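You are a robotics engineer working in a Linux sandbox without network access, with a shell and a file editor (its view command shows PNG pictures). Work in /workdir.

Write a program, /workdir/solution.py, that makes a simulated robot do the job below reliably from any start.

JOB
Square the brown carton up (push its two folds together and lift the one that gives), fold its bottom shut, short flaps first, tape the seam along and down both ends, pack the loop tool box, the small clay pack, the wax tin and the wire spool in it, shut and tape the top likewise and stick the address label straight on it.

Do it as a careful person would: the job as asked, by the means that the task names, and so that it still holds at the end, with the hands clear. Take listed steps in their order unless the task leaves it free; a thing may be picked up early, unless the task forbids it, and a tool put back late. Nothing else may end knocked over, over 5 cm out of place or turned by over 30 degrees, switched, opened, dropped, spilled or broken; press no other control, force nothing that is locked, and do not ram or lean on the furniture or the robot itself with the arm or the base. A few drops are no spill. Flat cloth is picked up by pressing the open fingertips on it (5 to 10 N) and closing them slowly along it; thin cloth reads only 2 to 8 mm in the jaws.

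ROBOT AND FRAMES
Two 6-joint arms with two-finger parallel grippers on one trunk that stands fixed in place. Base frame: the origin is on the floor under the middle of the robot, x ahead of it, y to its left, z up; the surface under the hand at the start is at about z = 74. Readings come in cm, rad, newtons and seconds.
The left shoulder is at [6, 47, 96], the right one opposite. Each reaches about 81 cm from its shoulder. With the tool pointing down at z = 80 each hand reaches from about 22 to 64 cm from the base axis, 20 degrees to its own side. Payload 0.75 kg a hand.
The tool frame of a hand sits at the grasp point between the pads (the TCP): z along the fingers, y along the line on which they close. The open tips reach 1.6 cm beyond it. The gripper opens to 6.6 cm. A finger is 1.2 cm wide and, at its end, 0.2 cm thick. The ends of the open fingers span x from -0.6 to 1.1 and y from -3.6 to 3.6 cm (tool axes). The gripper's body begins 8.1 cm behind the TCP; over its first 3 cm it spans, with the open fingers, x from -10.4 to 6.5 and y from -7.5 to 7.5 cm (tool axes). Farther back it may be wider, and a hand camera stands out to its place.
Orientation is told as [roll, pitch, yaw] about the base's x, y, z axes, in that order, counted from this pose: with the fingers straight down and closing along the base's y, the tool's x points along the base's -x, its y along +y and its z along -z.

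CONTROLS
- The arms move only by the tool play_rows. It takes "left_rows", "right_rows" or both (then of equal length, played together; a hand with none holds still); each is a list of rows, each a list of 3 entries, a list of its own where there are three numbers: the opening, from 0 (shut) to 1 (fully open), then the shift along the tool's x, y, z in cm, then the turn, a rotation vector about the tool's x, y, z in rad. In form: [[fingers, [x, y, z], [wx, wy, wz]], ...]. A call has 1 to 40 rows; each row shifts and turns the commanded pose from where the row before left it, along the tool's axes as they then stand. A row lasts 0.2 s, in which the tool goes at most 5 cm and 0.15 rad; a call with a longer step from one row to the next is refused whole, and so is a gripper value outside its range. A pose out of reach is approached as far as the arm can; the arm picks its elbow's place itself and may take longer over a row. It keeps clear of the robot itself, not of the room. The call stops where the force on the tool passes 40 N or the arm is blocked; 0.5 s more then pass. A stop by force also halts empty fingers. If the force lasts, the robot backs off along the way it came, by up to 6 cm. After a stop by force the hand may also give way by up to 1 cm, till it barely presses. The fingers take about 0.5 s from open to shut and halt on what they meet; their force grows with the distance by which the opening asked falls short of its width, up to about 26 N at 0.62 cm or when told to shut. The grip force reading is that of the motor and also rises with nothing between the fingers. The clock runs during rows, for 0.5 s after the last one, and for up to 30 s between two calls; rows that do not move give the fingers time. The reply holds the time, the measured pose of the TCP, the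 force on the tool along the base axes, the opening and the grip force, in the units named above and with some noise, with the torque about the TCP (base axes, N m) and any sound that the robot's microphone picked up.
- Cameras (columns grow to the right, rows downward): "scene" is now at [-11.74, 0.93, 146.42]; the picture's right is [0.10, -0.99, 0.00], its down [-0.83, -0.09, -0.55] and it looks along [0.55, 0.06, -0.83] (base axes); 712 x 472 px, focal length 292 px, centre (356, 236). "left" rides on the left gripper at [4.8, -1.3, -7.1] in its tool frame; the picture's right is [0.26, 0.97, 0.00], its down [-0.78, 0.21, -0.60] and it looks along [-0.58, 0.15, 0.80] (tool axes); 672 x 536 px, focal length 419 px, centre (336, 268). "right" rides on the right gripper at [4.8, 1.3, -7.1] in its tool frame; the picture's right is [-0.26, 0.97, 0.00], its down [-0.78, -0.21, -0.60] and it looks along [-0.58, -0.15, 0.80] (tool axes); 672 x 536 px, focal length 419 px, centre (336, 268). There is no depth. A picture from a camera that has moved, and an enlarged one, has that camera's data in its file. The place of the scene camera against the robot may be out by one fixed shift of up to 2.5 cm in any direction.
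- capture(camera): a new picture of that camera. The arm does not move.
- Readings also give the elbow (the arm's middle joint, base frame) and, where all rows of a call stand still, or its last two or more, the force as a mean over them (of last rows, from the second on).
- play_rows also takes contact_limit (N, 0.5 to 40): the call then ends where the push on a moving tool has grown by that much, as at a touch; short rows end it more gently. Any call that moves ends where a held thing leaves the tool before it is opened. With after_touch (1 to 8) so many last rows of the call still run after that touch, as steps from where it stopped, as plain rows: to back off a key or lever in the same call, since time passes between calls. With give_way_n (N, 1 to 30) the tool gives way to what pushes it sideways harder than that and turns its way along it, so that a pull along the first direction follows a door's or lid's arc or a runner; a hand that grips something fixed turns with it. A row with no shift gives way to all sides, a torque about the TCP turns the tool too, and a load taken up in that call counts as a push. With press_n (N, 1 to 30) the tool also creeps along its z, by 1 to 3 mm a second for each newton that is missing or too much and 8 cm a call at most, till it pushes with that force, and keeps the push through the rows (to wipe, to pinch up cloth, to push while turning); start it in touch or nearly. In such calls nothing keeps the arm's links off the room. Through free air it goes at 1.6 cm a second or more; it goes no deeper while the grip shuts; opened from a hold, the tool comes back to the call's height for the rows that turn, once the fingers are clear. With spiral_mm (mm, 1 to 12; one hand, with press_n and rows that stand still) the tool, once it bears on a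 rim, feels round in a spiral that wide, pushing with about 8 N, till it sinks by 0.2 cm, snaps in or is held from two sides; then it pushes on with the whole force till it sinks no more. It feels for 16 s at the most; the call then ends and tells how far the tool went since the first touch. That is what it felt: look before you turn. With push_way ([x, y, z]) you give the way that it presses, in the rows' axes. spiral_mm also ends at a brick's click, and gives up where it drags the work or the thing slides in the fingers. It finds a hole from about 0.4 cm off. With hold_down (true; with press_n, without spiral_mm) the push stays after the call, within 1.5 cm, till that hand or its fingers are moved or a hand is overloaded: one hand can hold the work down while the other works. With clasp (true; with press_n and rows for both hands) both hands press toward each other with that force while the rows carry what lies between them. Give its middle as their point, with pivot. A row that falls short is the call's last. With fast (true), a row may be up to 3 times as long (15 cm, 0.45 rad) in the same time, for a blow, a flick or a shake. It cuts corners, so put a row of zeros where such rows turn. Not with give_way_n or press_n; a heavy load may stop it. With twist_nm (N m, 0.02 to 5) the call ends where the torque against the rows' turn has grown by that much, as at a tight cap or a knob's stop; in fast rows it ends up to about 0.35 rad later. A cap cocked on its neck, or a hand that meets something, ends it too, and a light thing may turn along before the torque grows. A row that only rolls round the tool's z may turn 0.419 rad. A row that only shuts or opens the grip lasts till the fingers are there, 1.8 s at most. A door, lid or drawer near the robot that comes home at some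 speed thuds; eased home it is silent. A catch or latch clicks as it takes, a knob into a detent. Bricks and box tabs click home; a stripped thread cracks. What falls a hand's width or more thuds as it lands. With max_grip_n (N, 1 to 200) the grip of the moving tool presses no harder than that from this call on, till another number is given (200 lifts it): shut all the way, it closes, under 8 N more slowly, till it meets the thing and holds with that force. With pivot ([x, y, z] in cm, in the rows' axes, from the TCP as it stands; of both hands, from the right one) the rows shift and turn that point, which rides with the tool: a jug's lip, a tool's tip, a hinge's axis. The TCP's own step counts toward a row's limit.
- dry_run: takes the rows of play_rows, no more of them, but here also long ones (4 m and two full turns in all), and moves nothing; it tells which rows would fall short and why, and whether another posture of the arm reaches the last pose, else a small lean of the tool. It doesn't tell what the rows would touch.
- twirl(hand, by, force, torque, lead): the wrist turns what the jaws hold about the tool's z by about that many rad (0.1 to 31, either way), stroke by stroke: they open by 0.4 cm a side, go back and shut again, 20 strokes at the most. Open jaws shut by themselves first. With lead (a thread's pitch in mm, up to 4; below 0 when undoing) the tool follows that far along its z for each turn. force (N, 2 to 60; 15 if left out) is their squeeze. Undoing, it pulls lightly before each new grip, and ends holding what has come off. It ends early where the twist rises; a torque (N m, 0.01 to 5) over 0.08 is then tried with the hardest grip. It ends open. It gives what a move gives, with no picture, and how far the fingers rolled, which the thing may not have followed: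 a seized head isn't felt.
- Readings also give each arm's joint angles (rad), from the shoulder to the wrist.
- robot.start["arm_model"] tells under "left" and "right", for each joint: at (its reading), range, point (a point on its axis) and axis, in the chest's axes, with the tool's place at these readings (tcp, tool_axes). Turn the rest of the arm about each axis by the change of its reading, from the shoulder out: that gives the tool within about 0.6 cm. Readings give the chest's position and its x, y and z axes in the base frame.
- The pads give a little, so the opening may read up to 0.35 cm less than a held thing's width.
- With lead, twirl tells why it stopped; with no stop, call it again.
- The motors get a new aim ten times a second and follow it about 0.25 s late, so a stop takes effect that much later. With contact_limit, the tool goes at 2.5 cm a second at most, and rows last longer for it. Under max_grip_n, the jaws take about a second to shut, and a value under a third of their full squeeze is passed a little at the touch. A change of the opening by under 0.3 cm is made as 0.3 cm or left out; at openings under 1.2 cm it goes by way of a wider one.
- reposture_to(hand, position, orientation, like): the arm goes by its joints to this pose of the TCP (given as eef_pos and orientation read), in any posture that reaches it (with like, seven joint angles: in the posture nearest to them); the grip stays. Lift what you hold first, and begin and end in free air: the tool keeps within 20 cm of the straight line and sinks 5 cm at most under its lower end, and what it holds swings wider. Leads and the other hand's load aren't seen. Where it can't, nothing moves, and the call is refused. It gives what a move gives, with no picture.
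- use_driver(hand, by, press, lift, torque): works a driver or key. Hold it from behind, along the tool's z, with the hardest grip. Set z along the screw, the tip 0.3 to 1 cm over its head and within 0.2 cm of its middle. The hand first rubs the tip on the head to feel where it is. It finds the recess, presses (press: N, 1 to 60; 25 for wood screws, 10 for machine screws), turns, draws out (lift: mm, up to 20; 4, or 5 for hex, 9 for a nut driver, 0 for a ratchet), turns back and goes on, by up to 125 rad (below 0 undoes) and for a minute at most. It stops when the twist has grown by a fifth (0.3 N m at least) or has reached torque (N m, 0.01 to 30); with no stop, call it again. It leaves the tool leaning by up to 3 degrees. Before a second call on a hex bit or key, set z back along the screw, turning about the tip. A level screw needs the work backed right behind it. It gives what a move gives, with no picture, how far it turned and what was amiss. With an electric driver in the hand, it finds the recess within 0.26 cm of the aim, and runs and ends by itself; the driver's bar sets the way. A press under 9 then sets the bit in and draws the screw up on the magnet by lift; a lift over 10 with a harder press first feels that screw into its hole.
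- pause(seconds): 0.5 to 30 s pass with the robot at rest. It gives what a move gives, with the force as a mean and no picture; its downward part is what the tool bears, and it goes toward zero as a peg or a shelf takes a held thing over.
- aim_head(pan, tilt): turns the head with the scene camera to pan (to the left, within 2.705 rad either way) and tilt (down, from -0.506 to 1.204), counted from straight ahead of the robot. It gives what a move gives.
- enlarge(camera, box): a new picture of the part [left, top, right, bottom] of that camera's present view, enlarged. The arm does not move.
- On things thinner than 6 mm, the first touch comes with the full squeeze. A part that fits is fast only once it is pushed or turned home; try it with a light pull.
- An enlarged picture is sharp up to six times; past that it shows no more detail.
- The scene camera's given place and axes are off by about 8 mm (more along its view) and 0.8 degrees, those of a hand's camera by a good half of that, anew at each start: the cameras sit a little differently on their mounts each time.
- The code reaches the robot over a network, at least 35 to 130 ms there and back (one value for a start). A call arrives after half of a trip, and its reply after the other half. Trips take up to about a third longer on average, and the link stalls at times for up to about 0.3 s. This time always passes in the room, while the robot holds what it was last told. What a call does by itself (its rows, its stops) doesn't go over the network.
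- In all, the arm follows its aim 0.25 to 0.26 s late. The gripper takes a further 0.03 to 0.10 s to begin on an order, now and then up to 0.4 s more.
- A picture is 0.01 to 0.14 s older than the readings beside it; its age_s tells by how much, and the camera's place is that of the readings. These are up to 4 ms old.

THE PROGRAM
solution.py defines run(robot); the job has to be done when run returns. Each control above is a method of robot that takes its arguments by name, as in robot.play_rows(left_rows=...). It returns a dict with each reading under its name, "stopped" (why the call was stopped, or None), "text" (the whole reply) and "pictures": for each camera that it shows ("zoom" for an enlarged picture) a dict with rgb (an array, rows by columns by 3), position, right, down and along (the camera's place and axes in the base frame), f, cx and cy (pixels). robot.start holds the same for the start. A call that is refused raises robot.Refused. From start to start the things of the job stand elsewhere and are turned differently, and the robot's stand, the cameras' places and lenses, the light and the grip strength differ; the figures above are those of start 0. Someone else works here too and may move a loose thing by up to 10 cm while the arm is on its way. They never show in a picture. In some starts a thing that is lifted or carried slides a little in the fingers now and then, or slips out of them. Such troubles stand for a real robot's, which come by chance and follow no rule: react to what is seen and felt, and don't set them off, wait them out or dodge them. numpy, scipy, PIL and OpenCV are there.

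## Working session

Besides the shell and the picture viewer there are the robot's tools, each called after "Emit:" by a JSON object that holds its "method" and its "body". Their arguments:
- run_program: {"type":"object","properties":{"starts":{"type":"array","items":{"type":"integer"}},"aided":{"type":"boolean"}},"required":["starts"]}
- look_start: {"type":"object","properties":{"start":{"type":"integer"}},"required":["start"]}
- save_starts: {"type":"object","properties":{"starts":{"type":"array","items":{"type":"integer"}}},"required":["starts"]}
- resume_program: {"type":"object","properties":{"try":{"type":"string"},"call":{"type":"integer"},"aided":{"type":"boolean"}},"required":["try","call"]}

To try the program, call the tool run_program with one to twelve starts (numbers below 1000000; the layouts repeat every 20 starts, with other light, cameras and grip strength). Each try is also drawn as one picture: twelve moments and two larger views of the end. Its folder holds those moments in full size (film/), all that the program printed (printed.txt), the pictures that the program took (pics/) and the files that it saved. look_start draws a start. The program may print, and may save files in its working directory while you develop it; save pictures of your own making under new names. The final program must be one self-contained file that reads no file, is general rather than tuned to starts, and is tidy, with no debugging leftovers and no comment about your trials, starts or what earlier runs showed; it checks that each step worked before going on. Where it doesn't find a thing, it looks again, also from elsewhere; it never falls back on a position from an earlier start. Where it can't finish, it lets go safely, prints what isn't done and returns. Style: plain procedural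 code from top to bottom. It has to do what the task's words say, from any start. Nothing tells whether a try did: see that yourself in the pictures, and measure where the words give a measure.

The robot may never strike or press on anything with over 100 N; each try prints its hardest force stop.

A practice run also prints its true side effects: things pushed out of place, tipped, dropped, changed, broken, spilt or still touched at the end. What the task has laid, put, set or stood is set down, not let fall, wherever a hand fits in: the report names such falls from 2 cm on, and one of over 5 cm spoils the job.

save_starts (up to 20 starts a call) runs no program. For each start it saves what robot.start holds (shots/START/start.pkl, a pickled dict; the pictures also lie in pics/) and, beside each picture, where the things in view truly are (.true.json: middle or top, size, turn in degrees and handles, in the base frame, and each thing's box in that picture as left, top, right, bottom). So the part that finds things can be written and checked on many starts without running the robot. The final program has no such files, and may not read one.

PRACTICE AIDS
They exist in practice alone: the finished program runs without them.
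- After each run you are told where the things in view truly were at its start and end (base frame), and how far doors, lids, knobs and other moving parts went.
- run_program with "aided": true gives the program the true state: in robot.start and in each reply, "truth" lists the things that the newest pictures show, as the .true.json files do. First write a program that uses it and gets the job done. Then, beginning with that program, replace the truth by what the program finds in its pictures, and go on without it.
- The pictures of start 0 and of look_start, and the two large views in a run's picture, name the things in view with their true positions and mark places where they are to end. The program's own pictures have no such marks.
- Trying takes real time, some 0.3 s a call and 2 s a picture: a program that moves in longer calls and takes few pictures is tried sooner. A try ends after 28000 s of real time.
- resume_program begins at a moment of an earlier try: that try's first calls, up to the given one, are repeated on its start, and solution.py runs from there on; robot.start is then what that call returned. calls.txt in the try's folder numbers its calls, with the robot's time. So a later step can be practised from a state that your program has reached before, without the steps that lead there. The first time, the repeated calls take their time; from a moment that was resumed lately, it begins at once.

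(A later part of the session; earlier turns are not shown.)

Emit:
{"method": "run_program", "body": {"starts": [120,121,122,123,124,125,126,127,128,129,130,131], "aided": false}}

```text
start 120: the program ran to its end; ended at 1011 s after 474 calls; force stops 0; side effects: none; picture: runs/134_start120/film.png
truly, at the start (base frame, cm): brown carton middle [50.0, -3.0, 74.2], turned -110.0 degrees; loop tool box middle [46.4, 32.8, 75.2], turned 85.0 degrees; brown carton inside top [46.0, -1.6, 81.8], turned -110.0 degrees; small clay pack middle [29.3, 13.8, 75.6], turned 82.0 degrees; wax tin middle [46.7, 15.9, 75.3], turned -165.0 degrees; wire spool middle [64.1, 35.3, 75.7], turned 173.0 degrees; address label middle [60.9, 23.7, 81.5], turned -104.0 degrees; brown carton back bottom flap middle [36.8, -14.3, 75.1], turned to 0.0 degrees (shut 90.0, open 0.0); brown carton back wall middle [45.0, -17.2, 75.1], turned to 178.0 degrees (shut 90.0, open 0.0); brown carton front bottom flap middle [41.8, -0.2, 74.2], turned to 0.0 degrees (shut 90.0, open 0.0); brown carton left bottom flap middle [43.4, 3.0, 74.8], turned to 0.0 degrees (shut 90.0, open 0.0); brown carton left wall middle [51.1, 0.3, 74.8], turned to 2.0 degrees (shut 90.0, open 0.0); brown carton back top flap middle [53.1, -20.1, 75.1], turned to 0.0 degrees (shut 90.0, open 0.0); brown carton front top flap middle [58.1, -5.9, 74.2], turned to 0.0 degrees (shut 90.0, open 0.0); brown carton left top flap middle [58.9, -2.5, 74.8], turned to 0.0 degrees (shut 90.0, open 0.0); red tape gun middle [48.4, -38.3, 76.9], turned 5.0 degrees
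truly, at the end (base frame, cm): brown carton middle [23.6, -13.2, 86.4], turned -73.0 degrees; loop tool box middle [46.4, 32.8, 75.2], turned 85.0 degrees; brown carton inside top [30.9, -10.9, 90.6], turned -73.0 degrees; small clay pack middle [33.8, 31.1, 75.6], turned 179.0 degrees; wax tin middle [46.9, 17.1, 75.3], turned -166.0 degrees; wire spool middle [64.1, 35.3, 75.7], turned 173.0 degrees; address label middle [60.9, 23.7, 81.5], turned -104.0 degrees; brown carton right wall middle [34.3, -22.0, 86.4], turned to 87.4 degrees (shut 90.0, open 0.0); brown carton right bottom flap middle [33.3, -18.3, 90.1], turned to 100.7 degrees (shut 90.0, open 0.0); brown carton left wall middle [27.8, -0.5, 86.4], turned to 87.4 degrees (shut 90.0, open 0.0); brown carton left bottom flap middle [28.8, -4.2, 90.4], turned to 97.0 degrees (shut 90.0, open 0.0); brown carton back bottom flap middle [34.8, -10.4, 91.2], turned to 90.5 degrees (shut 90.0, open 0.0); brown carton left top flap middle [27.8, -0.5, 78.2], turned to 0.2 degrees (shut 90.0, open 0.0); brown carton front bottom flap middle [27.3, -12.0, 91.2], turned to 90.3 degrees (shut 90.0, open 0.0); brown carton back wall middle [38.5, -9.3, 86.4], turned to 92.6 degrees (shut 90.0, open 0.0); red tape gun middle [46.8, -31.0, 76.9], turned 18.0 degrees
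truly, parts that move: brown carton back bottom flap turns from 90 (shut) to 0 (open) degrees: 0 at the start, -24.4 to 90.6 on the way, 90.5 at the end; brown carton back wall turns from 90 (shut) to 0 (open) degrees: 178 at the start, 45 to 178 on the way, 92.6 at the end; brown carton front bottom flap turns from 90 (shut) to 0 (open) degrees: 0 at the start, -24.1 to 90.5 on the way, 90.3 at the end; brown carton left bottom flap turns from 90 (shut) to 0 (open) degrees: 0 at the start, 0 to 161.7 on the way, 97 at the end; brown carton left wall turns from 90 (shut) to 0 (open) degrees: 2 at the start, 2 to 135 on the way, 87.4 at the end; brown carton back top flap turns from 90 (shut) to 0 (open) degrees: 0 at the start, -1.1 to 0.8 on the way, 0.4 at the end; brown carton front top flap turns from 90 (shut) to 0 (open) degrees: 0 at the start, 0 to 2.1 on the way, 1.5 at the end; brown carton left top flap turns from 90 (shut) to 0 (open) degrees: 0 at the start, 0 to 0.2 on the way, 0.2 at the end
While trying to turn it over: stopped in row 2 (right hand): the arm was blocked (hand on something outside); the commanded pose is now the measured one
Not done: turn it over; spread its long flaps; pack the loop tool box; pack the clay pack; pack the wire spool; pack the wax tin; fold the top's short flaps; fold the top's long flaps; tape the top; put the label on; rub it down, straight; leave the tape gun lying in its place

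start 121: the program ran to its end; ended at 1727 s after 831 calls; force stops 0; side effects: none; picture: runs/134_start121/film.png
truly, at the start (base frame, cm): brown carton middle [46.1, -10.1, 74.2], turned -80.0 degrees; loop tool box middle [43.2, 26.8, 75.2], turned 101.0 degrees; brown carton inside top [42.0, -10.8, 81.8], turned -80.0 degrees; small clay pack middle [36.1, 14.3, 75.6], turned -170.0 degrees; wax tin middle [32.1, 5.7, 75.3], turned -168.0 degrees; wire spool middle [56.7, 23.4, 75.7], turned 171.0 degrees; address label middle [59.7, 6.8, 81.5], turned -80.0 degrees; brown carton left bottom flap middle [37.4, -8.1, 74.8], turned to 0.0 degrees (shut 90.0, open 0.0); brown carton front bottom flap middle [37.6, -11.6, 74.2], turned to 0.0 degrees (shut 90.0, open 0.0); brown carton left wall middle [45.5, -6.7, 74.8], turned to 2.0 degrees (shut 90.0, open 0.0); lid middle [46.0, 42.5, 84.6], turned -90.0 degrees; brown carton back bottom flap middle [40.2, -26.4, 75.1], turned to 0.0 degrees (shut 90.0, open 0.0); brown carton left top flap middle [53.6, -5.2, 74.8], turned to 0.0 degrees (shut 90.0, open 0.0); shellac tub middle [46.0, 42.5, 79.4], turned -90.0 degrees; brown carton front top flap middle [54.6, -8.6, 74.2], turned to 0.0 degrees (shut 90.0, open 0.0); brown carton back wall middle [48.7, -24.9, 75.1], turned to 178.0 degrees (shut 90.0, open 0.0)
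truly, at the end (base frame, cm): brown carton middle [41.0, -8.6, 79.0], turned -76.0 degrees; address label middle [30.2, -10.4, 84.0], turned -166.0 degrees; lid middle [46.0, 42.5, 84.6], turned -90.0 degrees; lid middle [46.0, -72.0, 84.6], turned -90.0 degrees; shellac tub middle [46.0, 42.5, 79.4], turned -90.0 degrees; clay slip tub middle [46.0, -72.0, 79.4], turned -90.0 degrees; red tape gun middle [47.3, -48.5, 76.9], turned 6.0 degrees
truly, parts that move: brown carton left bottom flap turns from 90 (shut) to 0 (open) degrees: 0 at the start, 0 to 160.9 on the way, 89.7 at the end; brown carton front bottom flap turns from 90 (shut) to 0 (open) degrees: 0 at the start, -25.6 to 90.4 on the way, 90 at the end; brown carton left wall turns from 90 (shut) to 0 (open) degrees: 2 at the start, 2 to 135 on the way, 87.5 at the end; brown carton back bottom flap turns from 90 (shut) to 0 (open) degrees: 0 at the start, -25 to 90.6 on the way, 90 at the end; brown carton left top flap turns from 90 (shut) to 0 (open) degrees: 0 at the start, 0 to 163.8 on the way, 95.1 at the end; brown carton front top flap turns from 90 (shut) to 0 (open) degrees: 0 at the start, -39.8 to 90.4 on the way, 90.4 at the end; brown carton back wall turns from 90 (shut) to 0 (open) degrees: 178 at the start, 45 to 178 on the way, 92.5 at the end; brown carton back top flap turns from 90 (shut) to 0 (open) degrees: 0 at the start, -44.8 to 90.6 on the way, 90.5 at the end
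While trying to make room: the clay pack has been moved
The carton is packed, taped and labelled.

start 122: the program ran to its end; ended at 1755 s after 893 calls; force stops 0; side effects: none; picture: runs/134_start122/film.png
truly, at the start (base frame, cm): loop tool box middle [50.3, 21.0, 75.2], turned 1.0 degrees; brown carton inside top [46.1, -11.4, 81.8], turned -114.0 degrees; small clay pack middle [46.2, 11.0, 75.6], turned 69.0 degrees; wax tin middle [44.5, 29.7, 75.3], turned -152.0 degrees; wire spool middle [63.4, 33.4, 75.7], turned -176.0 degrees; address label middle [63.4, 15.1, 81.5], turned -78.0 degrees; brown carton back bottom flap middle [36.0, -23.3, 75.1], turned to 0.0 degrees (shut 90.0, open 0.0); brown carton front bottom flap middle [42.1, -9.6, 74.2], turned to 0.0 degrees (shut 90.0, open 0.0); brown carton left bottom flap middle [43.9, -6.5, 74.8], turned to 0.0 degrees (shut 90.0, open 0.0); brown carton back wall middle [43.9, -26.8, 75.1], turned to 178.0 degrees (shut 90.0, open 0.0); brown carton left wall middle [51.4, -9.9, 74.8], turned to 2.0 degrees (shut 90.0, open 0.0); brown carton back top flap middle [51.8, -30.3, 75.1], turned to 0.0 degrees (shut 90.0, open 0.0); brown carton front top flap middle [57.9, -16.6, 74.2], turned to 0.0 degrees (shut 90.0, open 0.0); brown carton left top flap middle [58.9, -13.2, 74.8], turned to 0.0 degrees (shut 90.0, open 0.0); lid middle [51.0, 42.5, 84.6], turned -90.0 degrees; shellac tub middle [51.0, 42.5, 79.4], turned -90.0 degrees
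truly, at the end (base frame, cm): brown carton middle [44.2, -8.6, 79.0], turned -77.0 degrees; address label middle [33.9, -10.9, 84.0], turned -167.0 degrees; lid middle [51.0, 42.5, 84.6], turned -90.0 degrees; lid middle [51.0, -72.0, 84.6], turned -90.0 degrees; shellac tub middle [51.0, 42.5, 79.4], turned -90.0 degrees; clay slip tub middle [51.0, -72.0, 79.4], turned -90.0 degrees
truly, parts that move: brown carton back bottom flap turns from 90 (shut) to 0 (open) degrees: 0 at the start, -25.5 to 90.7 on the way, 90 at the end; brown carton front bottom flap turns from 90 (shut) to 0 (open) degrees: 0 at the start, -26.3 to 90.5 on the way, 90 at the end; brown carton left bottom flap turns from 90 (shut) to 0 (open) degrees: 0 at the start, -1.4 to 135.5 on the way, 89.7 at the end; brown carton back wall turns from 90 (shut) to 0 (open) degrees: 178 at the start, 45 to 178 on the way, 91.2 at the end; brown carton left wall turns from 90 (shut) to 0 (open) degrees: 2 at the start, 2 to 135 on the way, 88.8 at the end; brown carton back top flap turns from 90 (shut) to 0 (open) degrees: 0 at the start, -41.9 to 90.6 on the way, 90.5 at the end; brown carton front top flap turns from 90 (shut) to 0 (open) degrees: 0 at the start, -45.2 to 90.6 on the way, 90.4 at the end; brown carton left top flap turns from 90 (shut) to 0 (open) degrees: 0 at the start, -0.4 to 145.1 on the way, 92.1 at the end
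While trying to tape the top: the tape gun is not in the right hand
The carton is packed, taped and labelled.

start 123: the program ran to its end; ended at 1585 s after 790 calls; force stops 0; side effects: none; picture: runs/134_start123/film.png
truly, at the start (base frame, cm): brown carton middle [45.1, -12.6, 74.2], turned -91.0 degrees; loop tool box middle [35.9, 27.5, 75.2], turned 18.0 degrees; brown carton inside top [40.9, -12.6, 81.8], turned -91.0 degrees; small clay pack middle [49.7, 19.0, 75.6], turned 4.0 degrees; wax tin middle [47.8, 9.2, 75.3], turned 6.0 degrees; wire spool middle [40.6, 11.6, 75.7], turned -81.0 degrees; address label middle [62.2, 13.9, 81.5], turned -90.0 degrees; lid middle [46.0, 42.5, 84.6], turned -90.0 degrees; shellac tub middle [46.0, 42.5, 79.4], turned -90.0 degrees; brown carton left bottom flap middle [36.9, -9.0, 74.8], turned to 0.0 degrees (shut 90.0, open 0.0); label feeder middle [64.8, 13.9, 77.7], turned -90.0 degrees; brown carton front bottom flap middle [36.5, -12.5, 74.2], turned to 0.0 degrees (shut 90.0, open 0.0); brown carton left wall middle [45.2, -9.1, 74.8], turned to 2.0 degrees (shut 90.0, open 0.0); brown carton back bottom flap middle [36.3, -27.5, 75.1], turned to 0.0 degrees (shut 90.0, open 0.0); brown carton left top flap middle [53.4, -9.2, 74.8], turned to 0.0 degrees (shut 90.0, open 0.0); brown carton back wall middle [45.0, -27.6, 75.1], turned to 178.0 degrees (shut 90.0, open 0.0)
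truly, at the end (base frame, cm): brown carton middle [41.1, -8.9, 79.0], turned -76.0 degrees; address label middle [30.6, -12.1, 84.0], turned -166.0 degrees; lid middle [46.0, 42.5, 84.6], turned -90.0 degrees; lid middle [46.0, -72.0, 84.6], turned -90.0 degrees; shellac tub middle [46.0, 42.5, 79.4], turned -90.0 degrees; clay slip tub middle [46.0, -72.0, 79.4], turned -90.0 degrees; red tape gun middle [48.8, -48.2, 76.9], turned 7.0 degrees
truly, parts that move: brown carton left bottom flap turns from 90 (shut) to 0 (open) degrees: 0 at the start, 0 to 171.9 on the way, 89.7 at the end; brown carton front bottom flap turns from 90 (shut) to 0 (open) degrees: 0 at the start, -25.5 to 90.4 on the way, 90 at the end; brown carton left wall turns from 90 (shut) to 0 (open) degrees: 2 at the start, 2 to 135 on the way, 87.4 at the end; brown carton back bottom flap turns from 90 (shut) to 0 (open) degrees: 0 at the start, -25.5 to 90.7 on the way, 90 at the end; brown carton left top flap turns from 90 (shut) to 0 (open) degrees: 0 at the start, 0 to 165.9 on the way, 98.8 at the end; brown carton back wall turns from 90 (shut) to 0 (open) degrees: 178 at the start, 45 to 178 on the way, 92.6 at the end; brown carton front top flap turns from 90 (shut) to 0 (open) degrees: 0 at the start, -35.1 to 90.5 on the way, 90.5 at the end; brown carton right bottom flap turns from 90 (shut) to 0 (open) degrees: -0 at the start, -0 to 172 on the way, 89.7 at the end
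The carton is packed, taped and labelled.

start 124: the program ran to its end; ended at 1679 s after 823 calls; force stops 0; side effects: none; picture: runs/134_start124/film.png
truly, at the start (base frame, cm): brown carton middle [36.7, -13.4, 74.2], turned -68.0 degrees; loop tool box middle [40.3, 20.0, 75.2], turned 6.0 degrees; brown carton inside top [32.8, -15.0, 81.8], turned -68.0 degrees; small clay pack middle [42.4, 32.2, 75.6], turned -3.0 degrees; wax tin middle [33.5, 11.7, 75.3], turned 110.0 degrees; wire spool middle [32.1, 27.7, 75.7], turned 2.0 degrees; address label middle [58.5, 19.2, 81.5], turned -104.0 degrees; brown carton left wall middle [35.4, -10.2, 74.8], turned to 2.0 degrees (shut 90.0, open 0.0); brown carton left bottom flap middle [27.8, -13.3, 74.8], turned to 0.0 degrees (shut 90.0, open 0.0); brown carton front bottom flap middle [28.7, -16.7, 74.2], turned to 0.0 degrees (shut 90.0, open 0.0); brown carton left top flap middle [43.0, -7.1, 74.8], turned to 0.0 degrees (shut 90.0, open 0.0); brown carton front top flap middle [44.7, -10.2, 74.2], turned to 0.0 degrees (shut 90.0, open 0.0); brown carton back wall middle [42.4, -27.3, 75.1], turned to 178.0 degrees (shut 90.0, open 0.0); brown carton back bottom flap middle [34.4, -30.6, 75.1], turned to 0.0 degrees (shut 90.0, open 0.0); brown carton back top flap middle [50.4, -24.0, 75.1], turned to 0.0 degrees (shut 90.0, open 0.0); lid middle [46.0, 42.5, 84.6], turned -90.0 degrees
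truly, at the end (base frame, cm): brown carton middle [40.8, -8.2, 79.0], turned -76.0 degrees; address label middle [30.2, -11.1, 84.0], turned -166.0 degrees; lid middle [46.0, 42.5, 84.6], turned -90.0 degrees; lid middle [46.0, -72.0, 84.6], turned -90.0 degrees; shellac tub middle [46.0, 42.5, 79.4], turned -90.0 degrees; clay slip tub middle [46.0, -72.0, 79.4], turned -90.0 degrees; red tape gun middle [48.4, -47.9, 76.9], turned 7.0 degrees
truly, parts that move: brown carton left wall turns from 90 (shut) to 0 (open) degrees: 2 at the start, 2 to 135 on the way, 87.4 at the end; brown carton left bottom flap turns from 90 (shut) to 0 (open) degrees: 0 at the start, -1.2 to 160.4 on the way, 89.7 at the end; brown carton front bottom flap turns from 90 (shut) to 0 (open) degrees: 0 at the start, -25.4 to 90.4 on the way, 90 at the end; brown carton left top flap turns from 90 (shut) to 0 (open) degrees: 0 at the start, -0.1 to 164.9 on the way, 100.2 at the end; brown carton front top flap turns from 90 (shut) to 0 (open) degrees: 0 at the start, -37.1 to 90.6 on the way, 90.5 at the end; brown carton back wall turns from 90 (shut) to 0 (open) degrees: 178 at the start, 45 to 178 on the way, 92.6 at the end; brown carton back bottom flap turns from 90 (shut) to 0 (open) degrees: 0 at the start, -24.5 to 90.5 on the way, 90 at the end; brown carton back top flap turns from 90 (shut) to 0 (open) degrees: 0 at the start, -41.9 to 90.5 on the way, 90.4 at the end
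The carton is packed, taped and labelled.

start 125: the program ran to its end; ended at 1614 s after 810 calls; force stops 0; side effects: none; picture: runs/134_start125/film.png
truly, at the start (base frame, cm): loop tool box middle [42.8, 19.4, 75.2], turned -95.0 degrees; brown carton inside top [34.9, -7.8, 81.8], turned -69.0 degrees; small clay pack middle [29.7, 13.9, 75.6], turned 61.0 degrees; wax tin middle [33.9, 30.2, 75.3], turned -60.0 degrees; wire spool middle [53.4, 39.9, 75.7], turned 54.0 degrees; address label middle [54.7, 15.0, 81.5], turned -67.0 degrees; brown carton left wall middle [37.5, -3.0, 74.8], turned to 2.0 degrees (shut 90.0, open 0.0); brown carton left bottom flap middle [29.8, -6.0, 74.8], turned to 0.0 degrees (shut 90.0, open 0.0); brown carton front bottom flap middle [30.7, -9.4, 74.2], turned to 0.0 degrees (shut 90.0, open 0.0); lid middle [41.0, 47.5, 84.6], turned -90.0 degrees; brown carton left top flap middle [45.2, 0.0, 74.8], turned to 0.0 degrees (shut 90.0, open 0.0); brown carton front top flap middle [46.8, -3.1, 74.2], turned to 0.0 degrees (shut 90.0, open 0.0); brown carton back wall middle [44.2, -20.2, 75.1], turned to 178.0 degrees (shut 90.0, open 0.0); brown carton back bottom flap middle [36.2, -23.4, 75.1], turned to 0.0 degrees (shut 90.0, open 0.0); brown carton back top flap middle [52.3, -17.1, 75.1], turned to 0.0 degrees (shut 90.0, open 0.0); shellac tub middle [41.0, 47.5, 79.4], turned -90.0 degrees
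truly, at the end (base frame, cm): brown carton middle [40.2, -8.0, 79.0], turned -76.0 degrees; address label middle [29.7, -10.6, 84.0], turned -166.0 degrees; lid middle [41.0, 47.5, 84.6], turned -90.0 degrees; lid middle [41.0, -67.0, 84.6], turned -90.0 degrees; shellac tub middle [41.0, 47.5, 79.4], turned -90.0 degrees; clay slip tub middle [41.0, -67.0, 79.4], turned -90.0 degrees; red tape gun middle [43.5, -43.1, 76.9], turned 6.0 degrees
truly, parts that move: brown carton left wall turns from 90 (shut) to 0 (open) degrees: 2 at the start, 2 to 135 on the way, 87.4 at the end; brown carton left bottom flap turns from 90 (shut) to 0 (open) degrees: 0 at the start, 0 to 164.5 on the way, 89.7 at the end; brown carton front bottom flap turns from 90 (shut) to 0 (open) degrees: 0 at the start, -24.9 to 90.5 on the way, 90 at the end; brown carton left top flap turns from 90 (shut) to 0 (open) degrees: 0 at the start, 0 to 161.3 on the way, 92.3 at the end; brown carton front top flap turns from 90 (shut) to 0 (open) degrees: 0 at the start, -43 to 90.3 on the way, 90.3 at the end; brown carton back wall turns from 90 (shut) to 0 (open) degrees: 178 at the start, 45 to 178 on the way, 92.6 at the end; brown carton back bottom flap turns from 90 (shut) to 0 (open) degrees: 0 at the start, -25 to 90.7 on the way, 90 at the end; brown carton back top flap turns from 90 (shut) to 0 (open) degrees: 0 at the start, -41.8 to 90.4 on the way, 90.3 at the end
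While trying to pack the wax tin: the wax tin has been moved
The carton is packed, taped and labelled.

start 126: the program ran to its end; ended at 1642 s after 808 calls; force stops 0; side effects: none; picture: runs/134_start126/film.png
truly, at the start (base frame, cm): brown carton middle [43.0, -10.7, 74.2], turned -80.0 degrees; loop tool box middle [42.2, 18.3, 75.2], turned 100.0 degrees; brown carton inside top [38.9, -11.4, 81.8], turned -80.0 degrees; small clay pack middle [32.0, 14.1, 75.6], turned -54.0 degrees; wax tin middle [39.5, 36.2, 75.3], turned -137.0 degrees; wire spool middle [30.4, 30.6, 75.7], turned 36.0 degrees; address label middle [55.0, 20.1, 81.5], turned -83.0 degrees; lid middle [41.0, 47.5, 84.6], turned -90.0 degrees; brown carton left bottom flap middle [34.3, -8.7, 74.8], turned to 0.0 degrees (shut 90.0, open 0.0); brown carton left wall middle [42.4, -7.3, 74.8], turned to 2.0 degrees (shut 90.0, open 0.0); brown carton front bottom flap middle [34.5, -12.2, 74.2], turned to 0.0 degrees (shut 90.0, open 0.0); shellac tub middle [41.0, 47.5, 79.4], turned -90.0 degrees; brown carton left top flap middle [50.5, -5.8, 74.8], turned to 0.0 degrees (shut 90.0, open 0.0); brown carton front top flap middle [51.5, -9.2, 74.2], turned to 0.0 degrees (shut 90.0, open 0.0); label feeder middle [57.6, 20.4, 77.7], turned -83.0 degrees; brown carton back bottom flap middle [37.1, -27.0, 75.1], turned to 0.0 degrees (shut 90.0, open 0.0)
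truly, at the end (base frame, cm): brown carton middle [40.2, -8.8, 79.0], turned -78.0 degrees; address label middle [29.7, -11.5, 84.0], turned -167.0 degrees; lid middle [41.0, 47.5, 84.6], turned -90.0 degrees; lid middle [41.0, -67.0, 84.6], turned -90.0 degrees; shellac tub middle [41.0, 47.5, 79.4], turned -90.0 degrees; clay slip tub middle [41.0, -67.0, 79.4], turned -90.0 degrees; red tape gun middle [43.0, -42.8, 76.9], turned -3.0 degrees
truly, parts that move: brown carton left bottom flap turns from 90 (shut) to 0 (open) degrees: 0 at the start, -1.3 to 156.9 on the way, 89.7 at the end; brown carton left wall turns from 90 (shut) to 0 (open) degrees: 2 at the start, 2 to 135 on the way, 89.1 at the end; brown carton front bottom flap turns from 90 (shut) to 0 (open) degrees: 0 at the start, -24.3 to 90.7 on the way, 90 at the end; brown carton left top flap turns from 90 (shut) to 0 (open) degrees: 0 at the start, 0 to 145.1 on the way, 93.6 at the end; brown carton front top flap turns from 90 (shut) to 0 (open) degrees: 0 at the start, -38.9 to 90.6 on the way, 90.5 at the end; brown carton back bottom flap turns from 90 (shut) to 0 (open) degrees: 0 at the start, -23.8 to 90.7 on the way, 90 at the end; brown carton back wall turns from 90 (shut) to 0 (open) degrees: 178 at the start, 45 to 178 on the way, 90.9 at the end; brown carton back top flap turns from 90 (shut) to 0 (open) degrees: 0 at the start, -42.7 to 90.8 on the way, 90.6 at the end
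While trying to tape the top: the tape gun is not in the right hand
The carton is packed, taped and labelled.

start 127: the program ran to its end; ended at 1657 s after 846 calls; force stops 0; side effects: none; picture: runs/134_start127/film.png
truly, at the start (base frame, cm): brown carton middle [40.6, -8.0, 74.2], turned -65.0 degrees; loop tool box middle [40.3, 17.1, 75.2], turned -104.0 degrees; brown carton inside top [36.8, -9.8, 81.8], turned -65.0 degrees; small clay pack middle [50.1, 35.8, 75.6], turned -172.0 degrees; wax tin middle [29.6, 9.2, 75.3], turned 97.0 degrees; wire spool middle [30.0, 25.2, 75.7], turned -90.0 degrees; address label middle [53.6, 18.5, 81.5], turned -54.0 degrees; brown carton left bottom flap middle [31.7, -8.3, 74.8], turned to 0.0 degrees (shut 90.0, open 0.0); brown carton front bottom flap middle [32.8, -11.7, 74.2], turned to 0.0 degrees (shut 90.0, open 0.0); brown carton left wall middle [39.1, -4.9, 74.8], turned to 2.0 degrees (shut 90.0, open 0.0); label feeder middle [55.7, 20.1, 77.7], turned -54.0 degrees; brown carton left top flap middle [46.6, -1.4, 74.8], turned to 0.0 degrees (shut 90.0, open 0.0); brown carton back bottom flap middle [39.1, -25.3, 75.1], turned to 0.0 degrees (shut 90.0, open 0.0); brown carton front top flap middle [48.4, -4.4, 74.2], turned to 0.0 degrees (shut 90.0, open 0.0); brown carton back wall middle [46.9, -21.6, 75.1], turned to 178.0 degrees (shut 90.0, open 0.0); lid middle [41.0, 47.5, 84.6], turned -90.0 degrees
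truly, at the end (base frame, cm): brown carton middle [41.0, -8.5, 79.0], turned -74.0 degrees; address label middle [30.5, -10.5, 83.9], turned -163.0 degrees; lid middle [41.0, 47.5, 84.6], turned -90.0 degrees; lid middle [41.0, -67.0, 84.6], turned -90.0 degrees; shellac tub middle [41.0, 47.5, 79.4], turned -90.0 degrees; clay slip tub middle [41.0, -67.0, 79.4], turned -90.0 degrees; red tape gun middle [44.1, -42.7, 76.9], turned 6.0 degrees
truly, parts that move: brown carton left bottom flap turns from 90 (shut) to 0 (open) degrees: 0 at the start, -1.3 to 163.3 on the way, 89.7 at the end; brown carton front bottom flap turns from 90 (shut) to 0 (open) degrees: 0 at the start, -24 to 91.1 on the way, 90 at the end; brown carton left wall turns from 90 (shut) to 0 (open) degrees: 2 at the start, 2 to 135 on the way, 90 at the end; brown carton left top flap turns from 90 (shut) to 0 (open) degrees: 0 at the start, -0.1 to 164.3 on the way, 100 at the end; brown carton back bottom flap turns from 90 (shut) to 0 (open) degrees: 0 at the start, -25.1 to 91 on the way, 90 at the end; brown carton front top flap turns from 90 (shut) to 0 (open) degrees: 0 at the start, -43.4 to 91 on the way, 90.9 at the end; brown carton back wall turns from 90 (shut) to 0 (open) degrees: 178 at the start, 45 to 178 on the way, 90 at the end; brown carton back top flap turns from 90 (shut) to 0 (open) degrees: 0 at the start, -42.1 to 91.1 on the way, 90.9 at the end
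The carton is packed, taped and labelled.

start 128: the program ran to its end; ended at 1676 s after 837 calls; force stops 0; side effects: none; picture: runs/134_start128/film.png
truly, at the start (base frame, cm): brown carton middle [40.3, -16.3, 74.2], turned -86.0 degrees; loop tool box middle [48.5, 5.4, 75.2], turned 103.0 degrees; brown carton inside top [36.1, -16.6, 81.8], turned -86.0 degrees; small clay pack middle [30.3, 6.2, 75.6], turned -55.0 degrees; wax tin middle [55.2, 26.5, 75.3], turned -163.0 degrees; wire spool middle [44.1, 20.2, 75.7], turned -122.0 degrees; address label middle [57.2, 7.3, 81.5], turned -95.0 degrees; brown carton left wall middle [40.1, -12.8, 74.8], turned to 2.0 degrees (shut 90.0, open 0.0); brown carton left bottom flap middle [31.8, -13.4, 74.8], turned to 0.0 degrees (shut 90.0, open 0.0); brown carton front bottom flap middle [31.7, -16.9, 74.2], turned to 0.0 degrees (shut 90.0, open 0.0); brown carton back wall middle [41.5, -31.2, 75.1], turned to 178.0 degrees (shut 90.0, open 0.0); brown carton back bottom flap middle [32.9, -31.9, 75.1], turned to 0.0 degrees (shut 90.0, open 0.0); brown carton left top flap middle [48.3, -12.2, 74.8], turned to 0.0 degrees (shut 90.0, open 0.0); brown carton front top flap middle [48.9, -15.6, 74.2], turned to 0.0 degrees (shut 90.0, open 0.0); brown carton back top flap middle [50.1, -30.6, 75.1], turned to 0.0 degrees (shut 90.0, open 0.0); lid middle [41.0, 37.5, 84.6], turned -90.0 degrees
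truly, at the end (base frame, cm): brown carton middle [41.2, -8.9, 79.0], turned -76.0 degrees; address label middle [30.7, -11.1, 84.0], turned -166.0 degrees; lid middle [41.0, 37.5, 84.6], turned -90.0 degrees; lid middle [41.0, -77.0, 84.6], turned -90.0 degrees; shellac tub middle [41.0, 37.5, 79.4], turned -90.0 degrees; red tape gun middle [43.7, -52.8, 76.9], turned 6.0 degrees; clay slip tub middle [41.0, -77.0, 79.4], turned -90.0 degrees
truly, parts that move: brown carton left wall turns from 90 (shut) to 0 (open) degrees: 2 at the start, 2 to 135 on the way, 87.8 at the end; brown carton left bottom flap turns from 90 (shut) to 0 (open) degrees: 0 at the start, 0 to 161.3 on the way, 89.7 at the end; brown carton front bottom flap turns from 90 (shut) to 0 (open) degrees: 0 at the start, -26.4 to 90.6 on the way, 90 at the end; brown carton back wall turns from 90 (shut) to 0 (open) degrees: 178 at the start, 45 to 178 on the way, 92.2 at the end; brown carton back bottom flap turns from 90 (shut) to 0 (open) degrees: 0 at the start, -25.2 to 90.6 on the way, 90 at the end; brown carton left top flap turns from 90 (shut) to 0 (open) degrees: 0 at the start, 0 to 162.8 on the way, 97.9 at the end; brown carton front top flap turns from 90 (shut) to 0 (open) degrees: 0 at the start, -40.8 to 90.5 on the way, 90.5 at the end; brown carton back top flap turns from 90 (shut) to 0 (open) degrees: 0 at the start, -42.9 to 90.6 on the way, 90.4 at the end
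While trying to pack the loop tool box: the loop tool box has been moved
The carton is packed, taped and labelled.

start 129: the program ran to its end; ended at 1819 s after 908 calls; force stops 0; side effects: none; picture: runs/134_start129/film.png
truly, at the start (base frame, cm): loop tool box middle [33.8, 10.9, 75.2], turned 12.0 degrees; brown carton inside top [33.6, -12.7, 81.8], turned -76.0 degrees; small clay pack middle [58.3, 37.4, 75.6], turned -20.0 degrees; wax tin middle [38.6, 20.4, 75.3], turned 109.0 degrees; wire spool middle [34.5, 31.1, 75.7], turned 176.0 degrees; address label middle [49.4, 16.7, 81.5], turned -65.0 degrees; brown carton left wall middle [36.8, -8.3, 74.8], turned to 2.0 degrees (shut 90.0, open 0.0); brown carton left bottom flap middle [28.8, -10.2, 74.8], turned to 0.0 degrees (shut 90.0, open 0.0); brown carton left top flap middle [44.8, -6.3, 74.8], turned to 0.0 degrees (shut 90.0, open 0.0); brown carton front bottom flap middle [29.3, -13.7, 74.2], turned to 0.0 degrees (shut 90.0, open 0.0); brown carton front top flap middle [46.0, -9.6, 74.2], turned to 0.0 degrees (shut 90.0, open 0.0); lid middle [41.0, 47.5, 84.6], turned -90.0 degrees; brown carton back wall middle [41.2, -26.2, 75.1], turned to 178.0 degrees (shut 90.0, open 0.0); brown carton back bottom flap middle [32.8, -28.3, 75.1], turned to 0.0 degrees (shut 90.0, open 0.0); label feeder middle [51.8, 17.8, 77.7], turned -65.0 degrees; brown carton back top flap middle [49.6, -24.2, 75.1], turned to 0.0 degrees (shut 90.0, open 0.0)
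truly, at the end (base frame, cm): brown carton middle [41.0, -8.3, 79.0], turned -77.0 degrees; address label middle [30.0, -11.2, 84.0], turned -168.0 degrees; lid middle [41.0, 47.5, 84.6], turned -90.0 degrees; lid middle [41.0, -67.0, 84.6], turned -90.0 degrees; shellac tub middle [41.0, 47.5, 79.4], turned -90.0 degrees; clay slip tub middle [41.0, -67.0, 79.4], turned -90.0 degrees; red tape gun middle [43.1, -43.2, 76.9], turned 7.0 degrees
truly, parts that move: brown carton left wall turns from 90 (shut) to 0 (open) degrees: 2 at the start, 2 to 135 on the way, 88.2 at the end; brown carton left bottom flap turns from 90 (shut) to 0 (open) degrees: 0 at the start, -1.1 to 164.1 on the way, 89.7 at the end; brown carton left top flap turns from 90 (shut) to 0 (open) degrees: 0 at the start, 0 to 145.2 on the way, 91 at the end; brown carton front bottom flap turns from 90 (shut) to 0 (open) degrees: 0 at the start, -25.3 to 90.7 on the way, 90 at the end; brown carton front top flap turns from 90 (shut) to 0 (open) degrees: 0 at the start, -39.2 to 90.5 on the way, 90.3 at the end; brown carton back wall turns from 90 (shut) to 0 (open) degrees: 178 at the start, 45 to 178 on the way, 91.8 at the end; brown carton back bottom flap turns from 90 (shut) to 0 (open) degrees: 0 at the start, -24.8 to 90.6 on the way, 90 at the end; brown carton back top flap turns from 90 (shut) to 0 (open) degrees: 0 at the start, -39.5 to 90.7 on the way, 90.4 at the end
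The carton is packed, taped and labelled.

start 130: the program ran to its end; ended at 1915 s after 931 calls; force stops 0; side effects: none; picture: runs/134_start130/film.png
truly, at the start (base frame, cm): loop tool box middle [42.5, 21.7, 75.2], turned -135.0 degrees; brown carton inside top [43.8, -3.4, 81.8], turned -142.0 degrees; small clay pack middle [34.4, 9.8, 75.6], turned -152.0 degrees; wax tin middle [29.2, 34.7, 75.3], turned 20.0 degrees; wire spool middle [39.2, 32.2, 75.7], turned -14.0 degrees; address label middle [56.8, 20.9, 81.5], turned -91.0 degrees; lid middle [41.0, 47.5, 84.6], turned -90.0 degrees; shellac tub middle [41.0, 47.5, 79.4], turned -90.0 degrees; brown carton back bottom flap middle [29.2, -9.2, 75.1], turned to 0.0 degrees (shut 90.0, open 0.0); brown carton front bottom flap middle [41.0, 0.1, 74.2], turned to 0.0 degrees (shut 90.0, open 0.0); brown carton back wall middle [34.5, -16.0, 75.1], turned to 178.0 degrees (shut 90.0, open 0.0); brown carton left bottom flap middle [44.0, 1.9, 74.8], turned to 0.0 degrees (shut 90.0, open 0.0); brown carton left wall middle [49.1, -4.6, 74.8], turned to 2.0 degrees (shut 90.0, open 0.0); label feeder middle [59.4, 20.9, 77.7], turned -91.0 degrees; brown carton back top flap middle [39.9, -22.8, 75.1], turned to 0.0 degrees (shut 90.0, open 0.0); brown carton front top flap middle [51.7, -13.5, 74.2], turned to 0.0 degrees (shut 90.0, open 0.0)
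truly, at the end (base frame, cm): brown carton middle [41.7, -8.6, 79.0], turned -76.0 degrees; address label middle [31.0, -11.6, 84.0], turned -166.0 degrees; lid middle [41.0, 47.5, 84.6], turned -90.0 degrees; lid middle [41.0, -67.0, 84.6], turned -90.0 degrees; shellac tub middle [41.0, 47.5, 79.4], turned -90.0 degrees; clay slip tub middle [41.0, -67.0, 79.4], turned -90.0 degrees; red tape gun middle [43.7, -43.0, 76.9], turned 7.0 degrees
truly, parts that move: brown carton back bottom flap turns from 90 (shut) to 0 (open) degrees: 0 at the start, -25 to 90.6 on the way, 90 at the end; brown carton front bottom flap turns from 90 (shut) to 0 (open) degrees: 0 at the start, -25.7 to 90.6 on the way, 90 at the end; brown carton back wall turns from 90 (shut) to 0 (open) degrees: 178 at the start, 45 to 178 on the way, 92.6 at the end; brown carton left bottom flap turns from 90 (shut) to 0 (open) degrees: 0 at the start, 0 to 164.1 on the way, 89.7 at the end; brown carton left wall turns from 90 (shut) to 0 (open) degrees: 2 at the start, 2 to 135 on the way, 87.4 at the end; brown carton back top flap turns from 90 (shut) to 0 (open) degrees: 0 at the start, -42.8 to 90.6 on the way, 90.4 at the end; brown carton front top flap turns from 90 (shut) to 0 (open) degrees: 0 at the start, -39.1 to 90.6 on the way, 90.5 at the end; brown carton left top flap turns from 90 (shut) to 0 (open) degrees: 0 at the start, 0 to 164.4 on the way, 99.9 at the end
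While trying to square the carton up: stopped in row 17 (right hand): the arm was blocked (hand on something outside); the commanded pose is now the measured one
While trying to pack the wax tin: the wax tin is not in the left hand
While trying to pack the wax tin: the wax tin has been moved
The carton is packed, taped and labelled.

start 131: the program ran to its end; ended at 1930 s after 963 calls; force stops 0; side effects: none; picture: runs/134_start131/film.png
truly, at the start (base frame, cm): brown carton middle [41.9, -7.4, 74.2], turned -70.0 degrees; loop tool box middle [61.0, 6.2, 75.2], turned 21.0 degrees; brown carton inside top [37.9, -8.8, 81.8], turned -70.0 degrees; small clay pack middle [39.3, 14.4, 75.6], turned 167.0 degrees; wax tin middle [47.5, 24.2, 75.3], turned 33.0 degrees; wire spool middle [41.5, 35.9, 75.7], turned -100.0 degrees; address label middle [64.5, 23.0, 81.5], turned -105.0 degrees; brown carton left bottom flap middle [32.9, -6.8, 74.8], turned to 0.0 degrees (shut 90.0, open 0.0); brown carton front bottom flap middle [33.7, -10.3, 74.2], turned to 0.0 degrees (shut 90.0, open 0.0); brown carton left wall middle [40.7, -4.1, 74.8], turned to 2.0 degrees (shut 90.0, open 0.0); brown carton left top flap middle [48.4, -1.3, 74.8], turned to 0.0 degrees (shut 90.0, open 0.0); brown carton back bottom flap middle [38.7, -24.4, 75.1], turned to 0.0 degrees (shut 90.0, open 0.0); brown carton front top flap middle [50.0, -4.5, 74.2], turned to 0.0 degrees (shut 90.0, open 0.0); brown carton back wall middle [46.9, -21.5, 75.1], turned to 178.0 degrees (shut 90.0, open 0.0); brown carton back top flap middle [55.0, -18.6, 75.1], turned to 0.0 degrees (shut 90.0, open 0.0); lid middle [51.0, 47.5, 84.6], turned -90.0 degrees
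truly, at the end (base frame, cm): brown carton middle [44.9, -8.5, 79.0], turned -76.0 degrees; address label middle [34.1, -11.5, 84.0], turned -167.0 degrees; lid middle [51.0, 47.5, 84.6], turned -90.0 degrees; lid middle [51.0, -67.0, 84.6], turned -90.0 degrees; shellac tub middle [51.0, 47.5, 79.4], turned -90.0 degrees; clay slip tub middle [51.0, -67.0, 79.4], turned -90.0 degrees
truly, parts that move: brown carton left bottom flap turns from 90 (shut) to 0 (open) degrees: 0 at the start, -0.9 to 153.9 on the way, 89.7 at the end; brown carton front bottom flap turns from 90 (shut) to 0 (open) degrees: 0 at the start, -26.4 to 90.8 on the way, 90 at the end; brown carton left wall turns from 90 (shut) to 0 (open) degrees: 2 at the start, 2 to 135 on the way, 89 at the end; brown carton left top flap turns from 90 (shut) to 0 (open) degrees: 0 at the start, 0 to 165.3 on the way, 100.5 at the end; brown carton back bottom flap turns from 90 (shut) to 0 (open) degrees: 0 at the start, -24.5 to 90.7 on the way, 90 at the end; brown carton front top flap turns from 90 (shut) to 0 (open) degrees: 0 at the start, -38.7 to 90.7 on the way, 90.6 at the end; brown carton back wall turns from 90 (shut) to 0 (open) degrees: 178 at the start, 45 to 178 on the way, 91 at the end; brown carton back top flap turns from 90 (shut) to 0 (open) degrees: 0 at the start, -41.3 to 90.9 on the way, 90.6 at the end
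While trying to square the carton up: the fold has not given
While trying to square the carton up: the fold has not given
While trying to tape the bottom: the tape gun has slid in the jaws
The carton is packed, taped and labelled.
```

```bash
cd /workdir; cat /tmp/checks.py 2>/dev/null || cat v/checks.py; tail -75 runs/134_start120/calls.txt | cut -c1-110 | head -50; ls runs/134_start120/pics | tail -32 | grep png | tr '\n' ' '
```

```text
import os,re,sys,glob
def checks(run):
    fs=sorted([f for f in os.listdir(run+'/pics') if f.endswith('.png')],key=lambda f:int(f.split('_')[0]))
    out=[]
    for i in range(len(fs)-3):
        k=[f.split('_')[1][:-4] for f in fs[i:i+4]]; n=[int(f.split('_')[0]) for f in fs[i:i+4]]
        if k==['zoom','zoom','left','right'] and n[1]==n[0]+1 and n[0]>300: out.append([run+'/pics/'+f for f in fs[i+1:i+4]])
    return out
if __name__=='__main__':
    for r in sorted(glob.glob('runs/131_*')):
        print(r,[c[0].split('/')[-1][:-9] for c in checks(r)])
400 833.6 s play_rows
401 839.8 s play_rows
402 842.4 s play_rows
403 843.8 s play_rows
404 848.8 s play_rows
405 853.7 s play_rows
406 853.8 s enlarge
407 855.0 s play_rows
408 855.8 s play_rows
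409 855.8 s enlarge
410 861.2 s play_rows
411 863.1 s play_rows
412 864.0 s play_rows
413 867.8 s play_rows
414 869.6 s play_rows
415 870.5 s play_rows
416 871.5 s play_rows
417 872.5 s play_rows
418 875.5 s play_rows
419 881.6 s play_rows
420 884.3 s play_rows
421 885.7 s play_rows
422 890.7 s play_rows
423 895.7 s play_rows
424 895.8 s enlarge
425 897.0 s play_rows
426 897.7 s play_rows
427 897.8 s enlarge
428 903.2 s play_rows
429 905.0 s play_rows
430 905.9 s play_rows
431 909.9 s play_rows
432 911.6 s play_rows
433 912.6 s play_rows
434 913.5 s play_rows
435 914.5 s play_rows
436 917.6 s play_rows
437 923.8 s play_rows
438 926.3 s play_rows
439 927.7 s play_rows
440 932.8 s play_rows
441 937.7 s play_rows
442 937.8 s enlarge
443 939.0 s play_rows
444 939.8 s play_rows
445 939.9 s enlarge
446 945.3 s play_rows
447 947.0 s play_rows
448 948.0 s play_rows
449 952.0 s play_rows
386_left.png 390_right.png 394_zoom.png 397_right.png 401_zoom.png 405_zoom.png 435_zoom.png 438_zoom.png 452_zoom.png 456_zoom.png 471_zoom.png 474_zoom.png 490_zoom.png 493_zoom.png 509_zoom.png 512_zoom.png 
```

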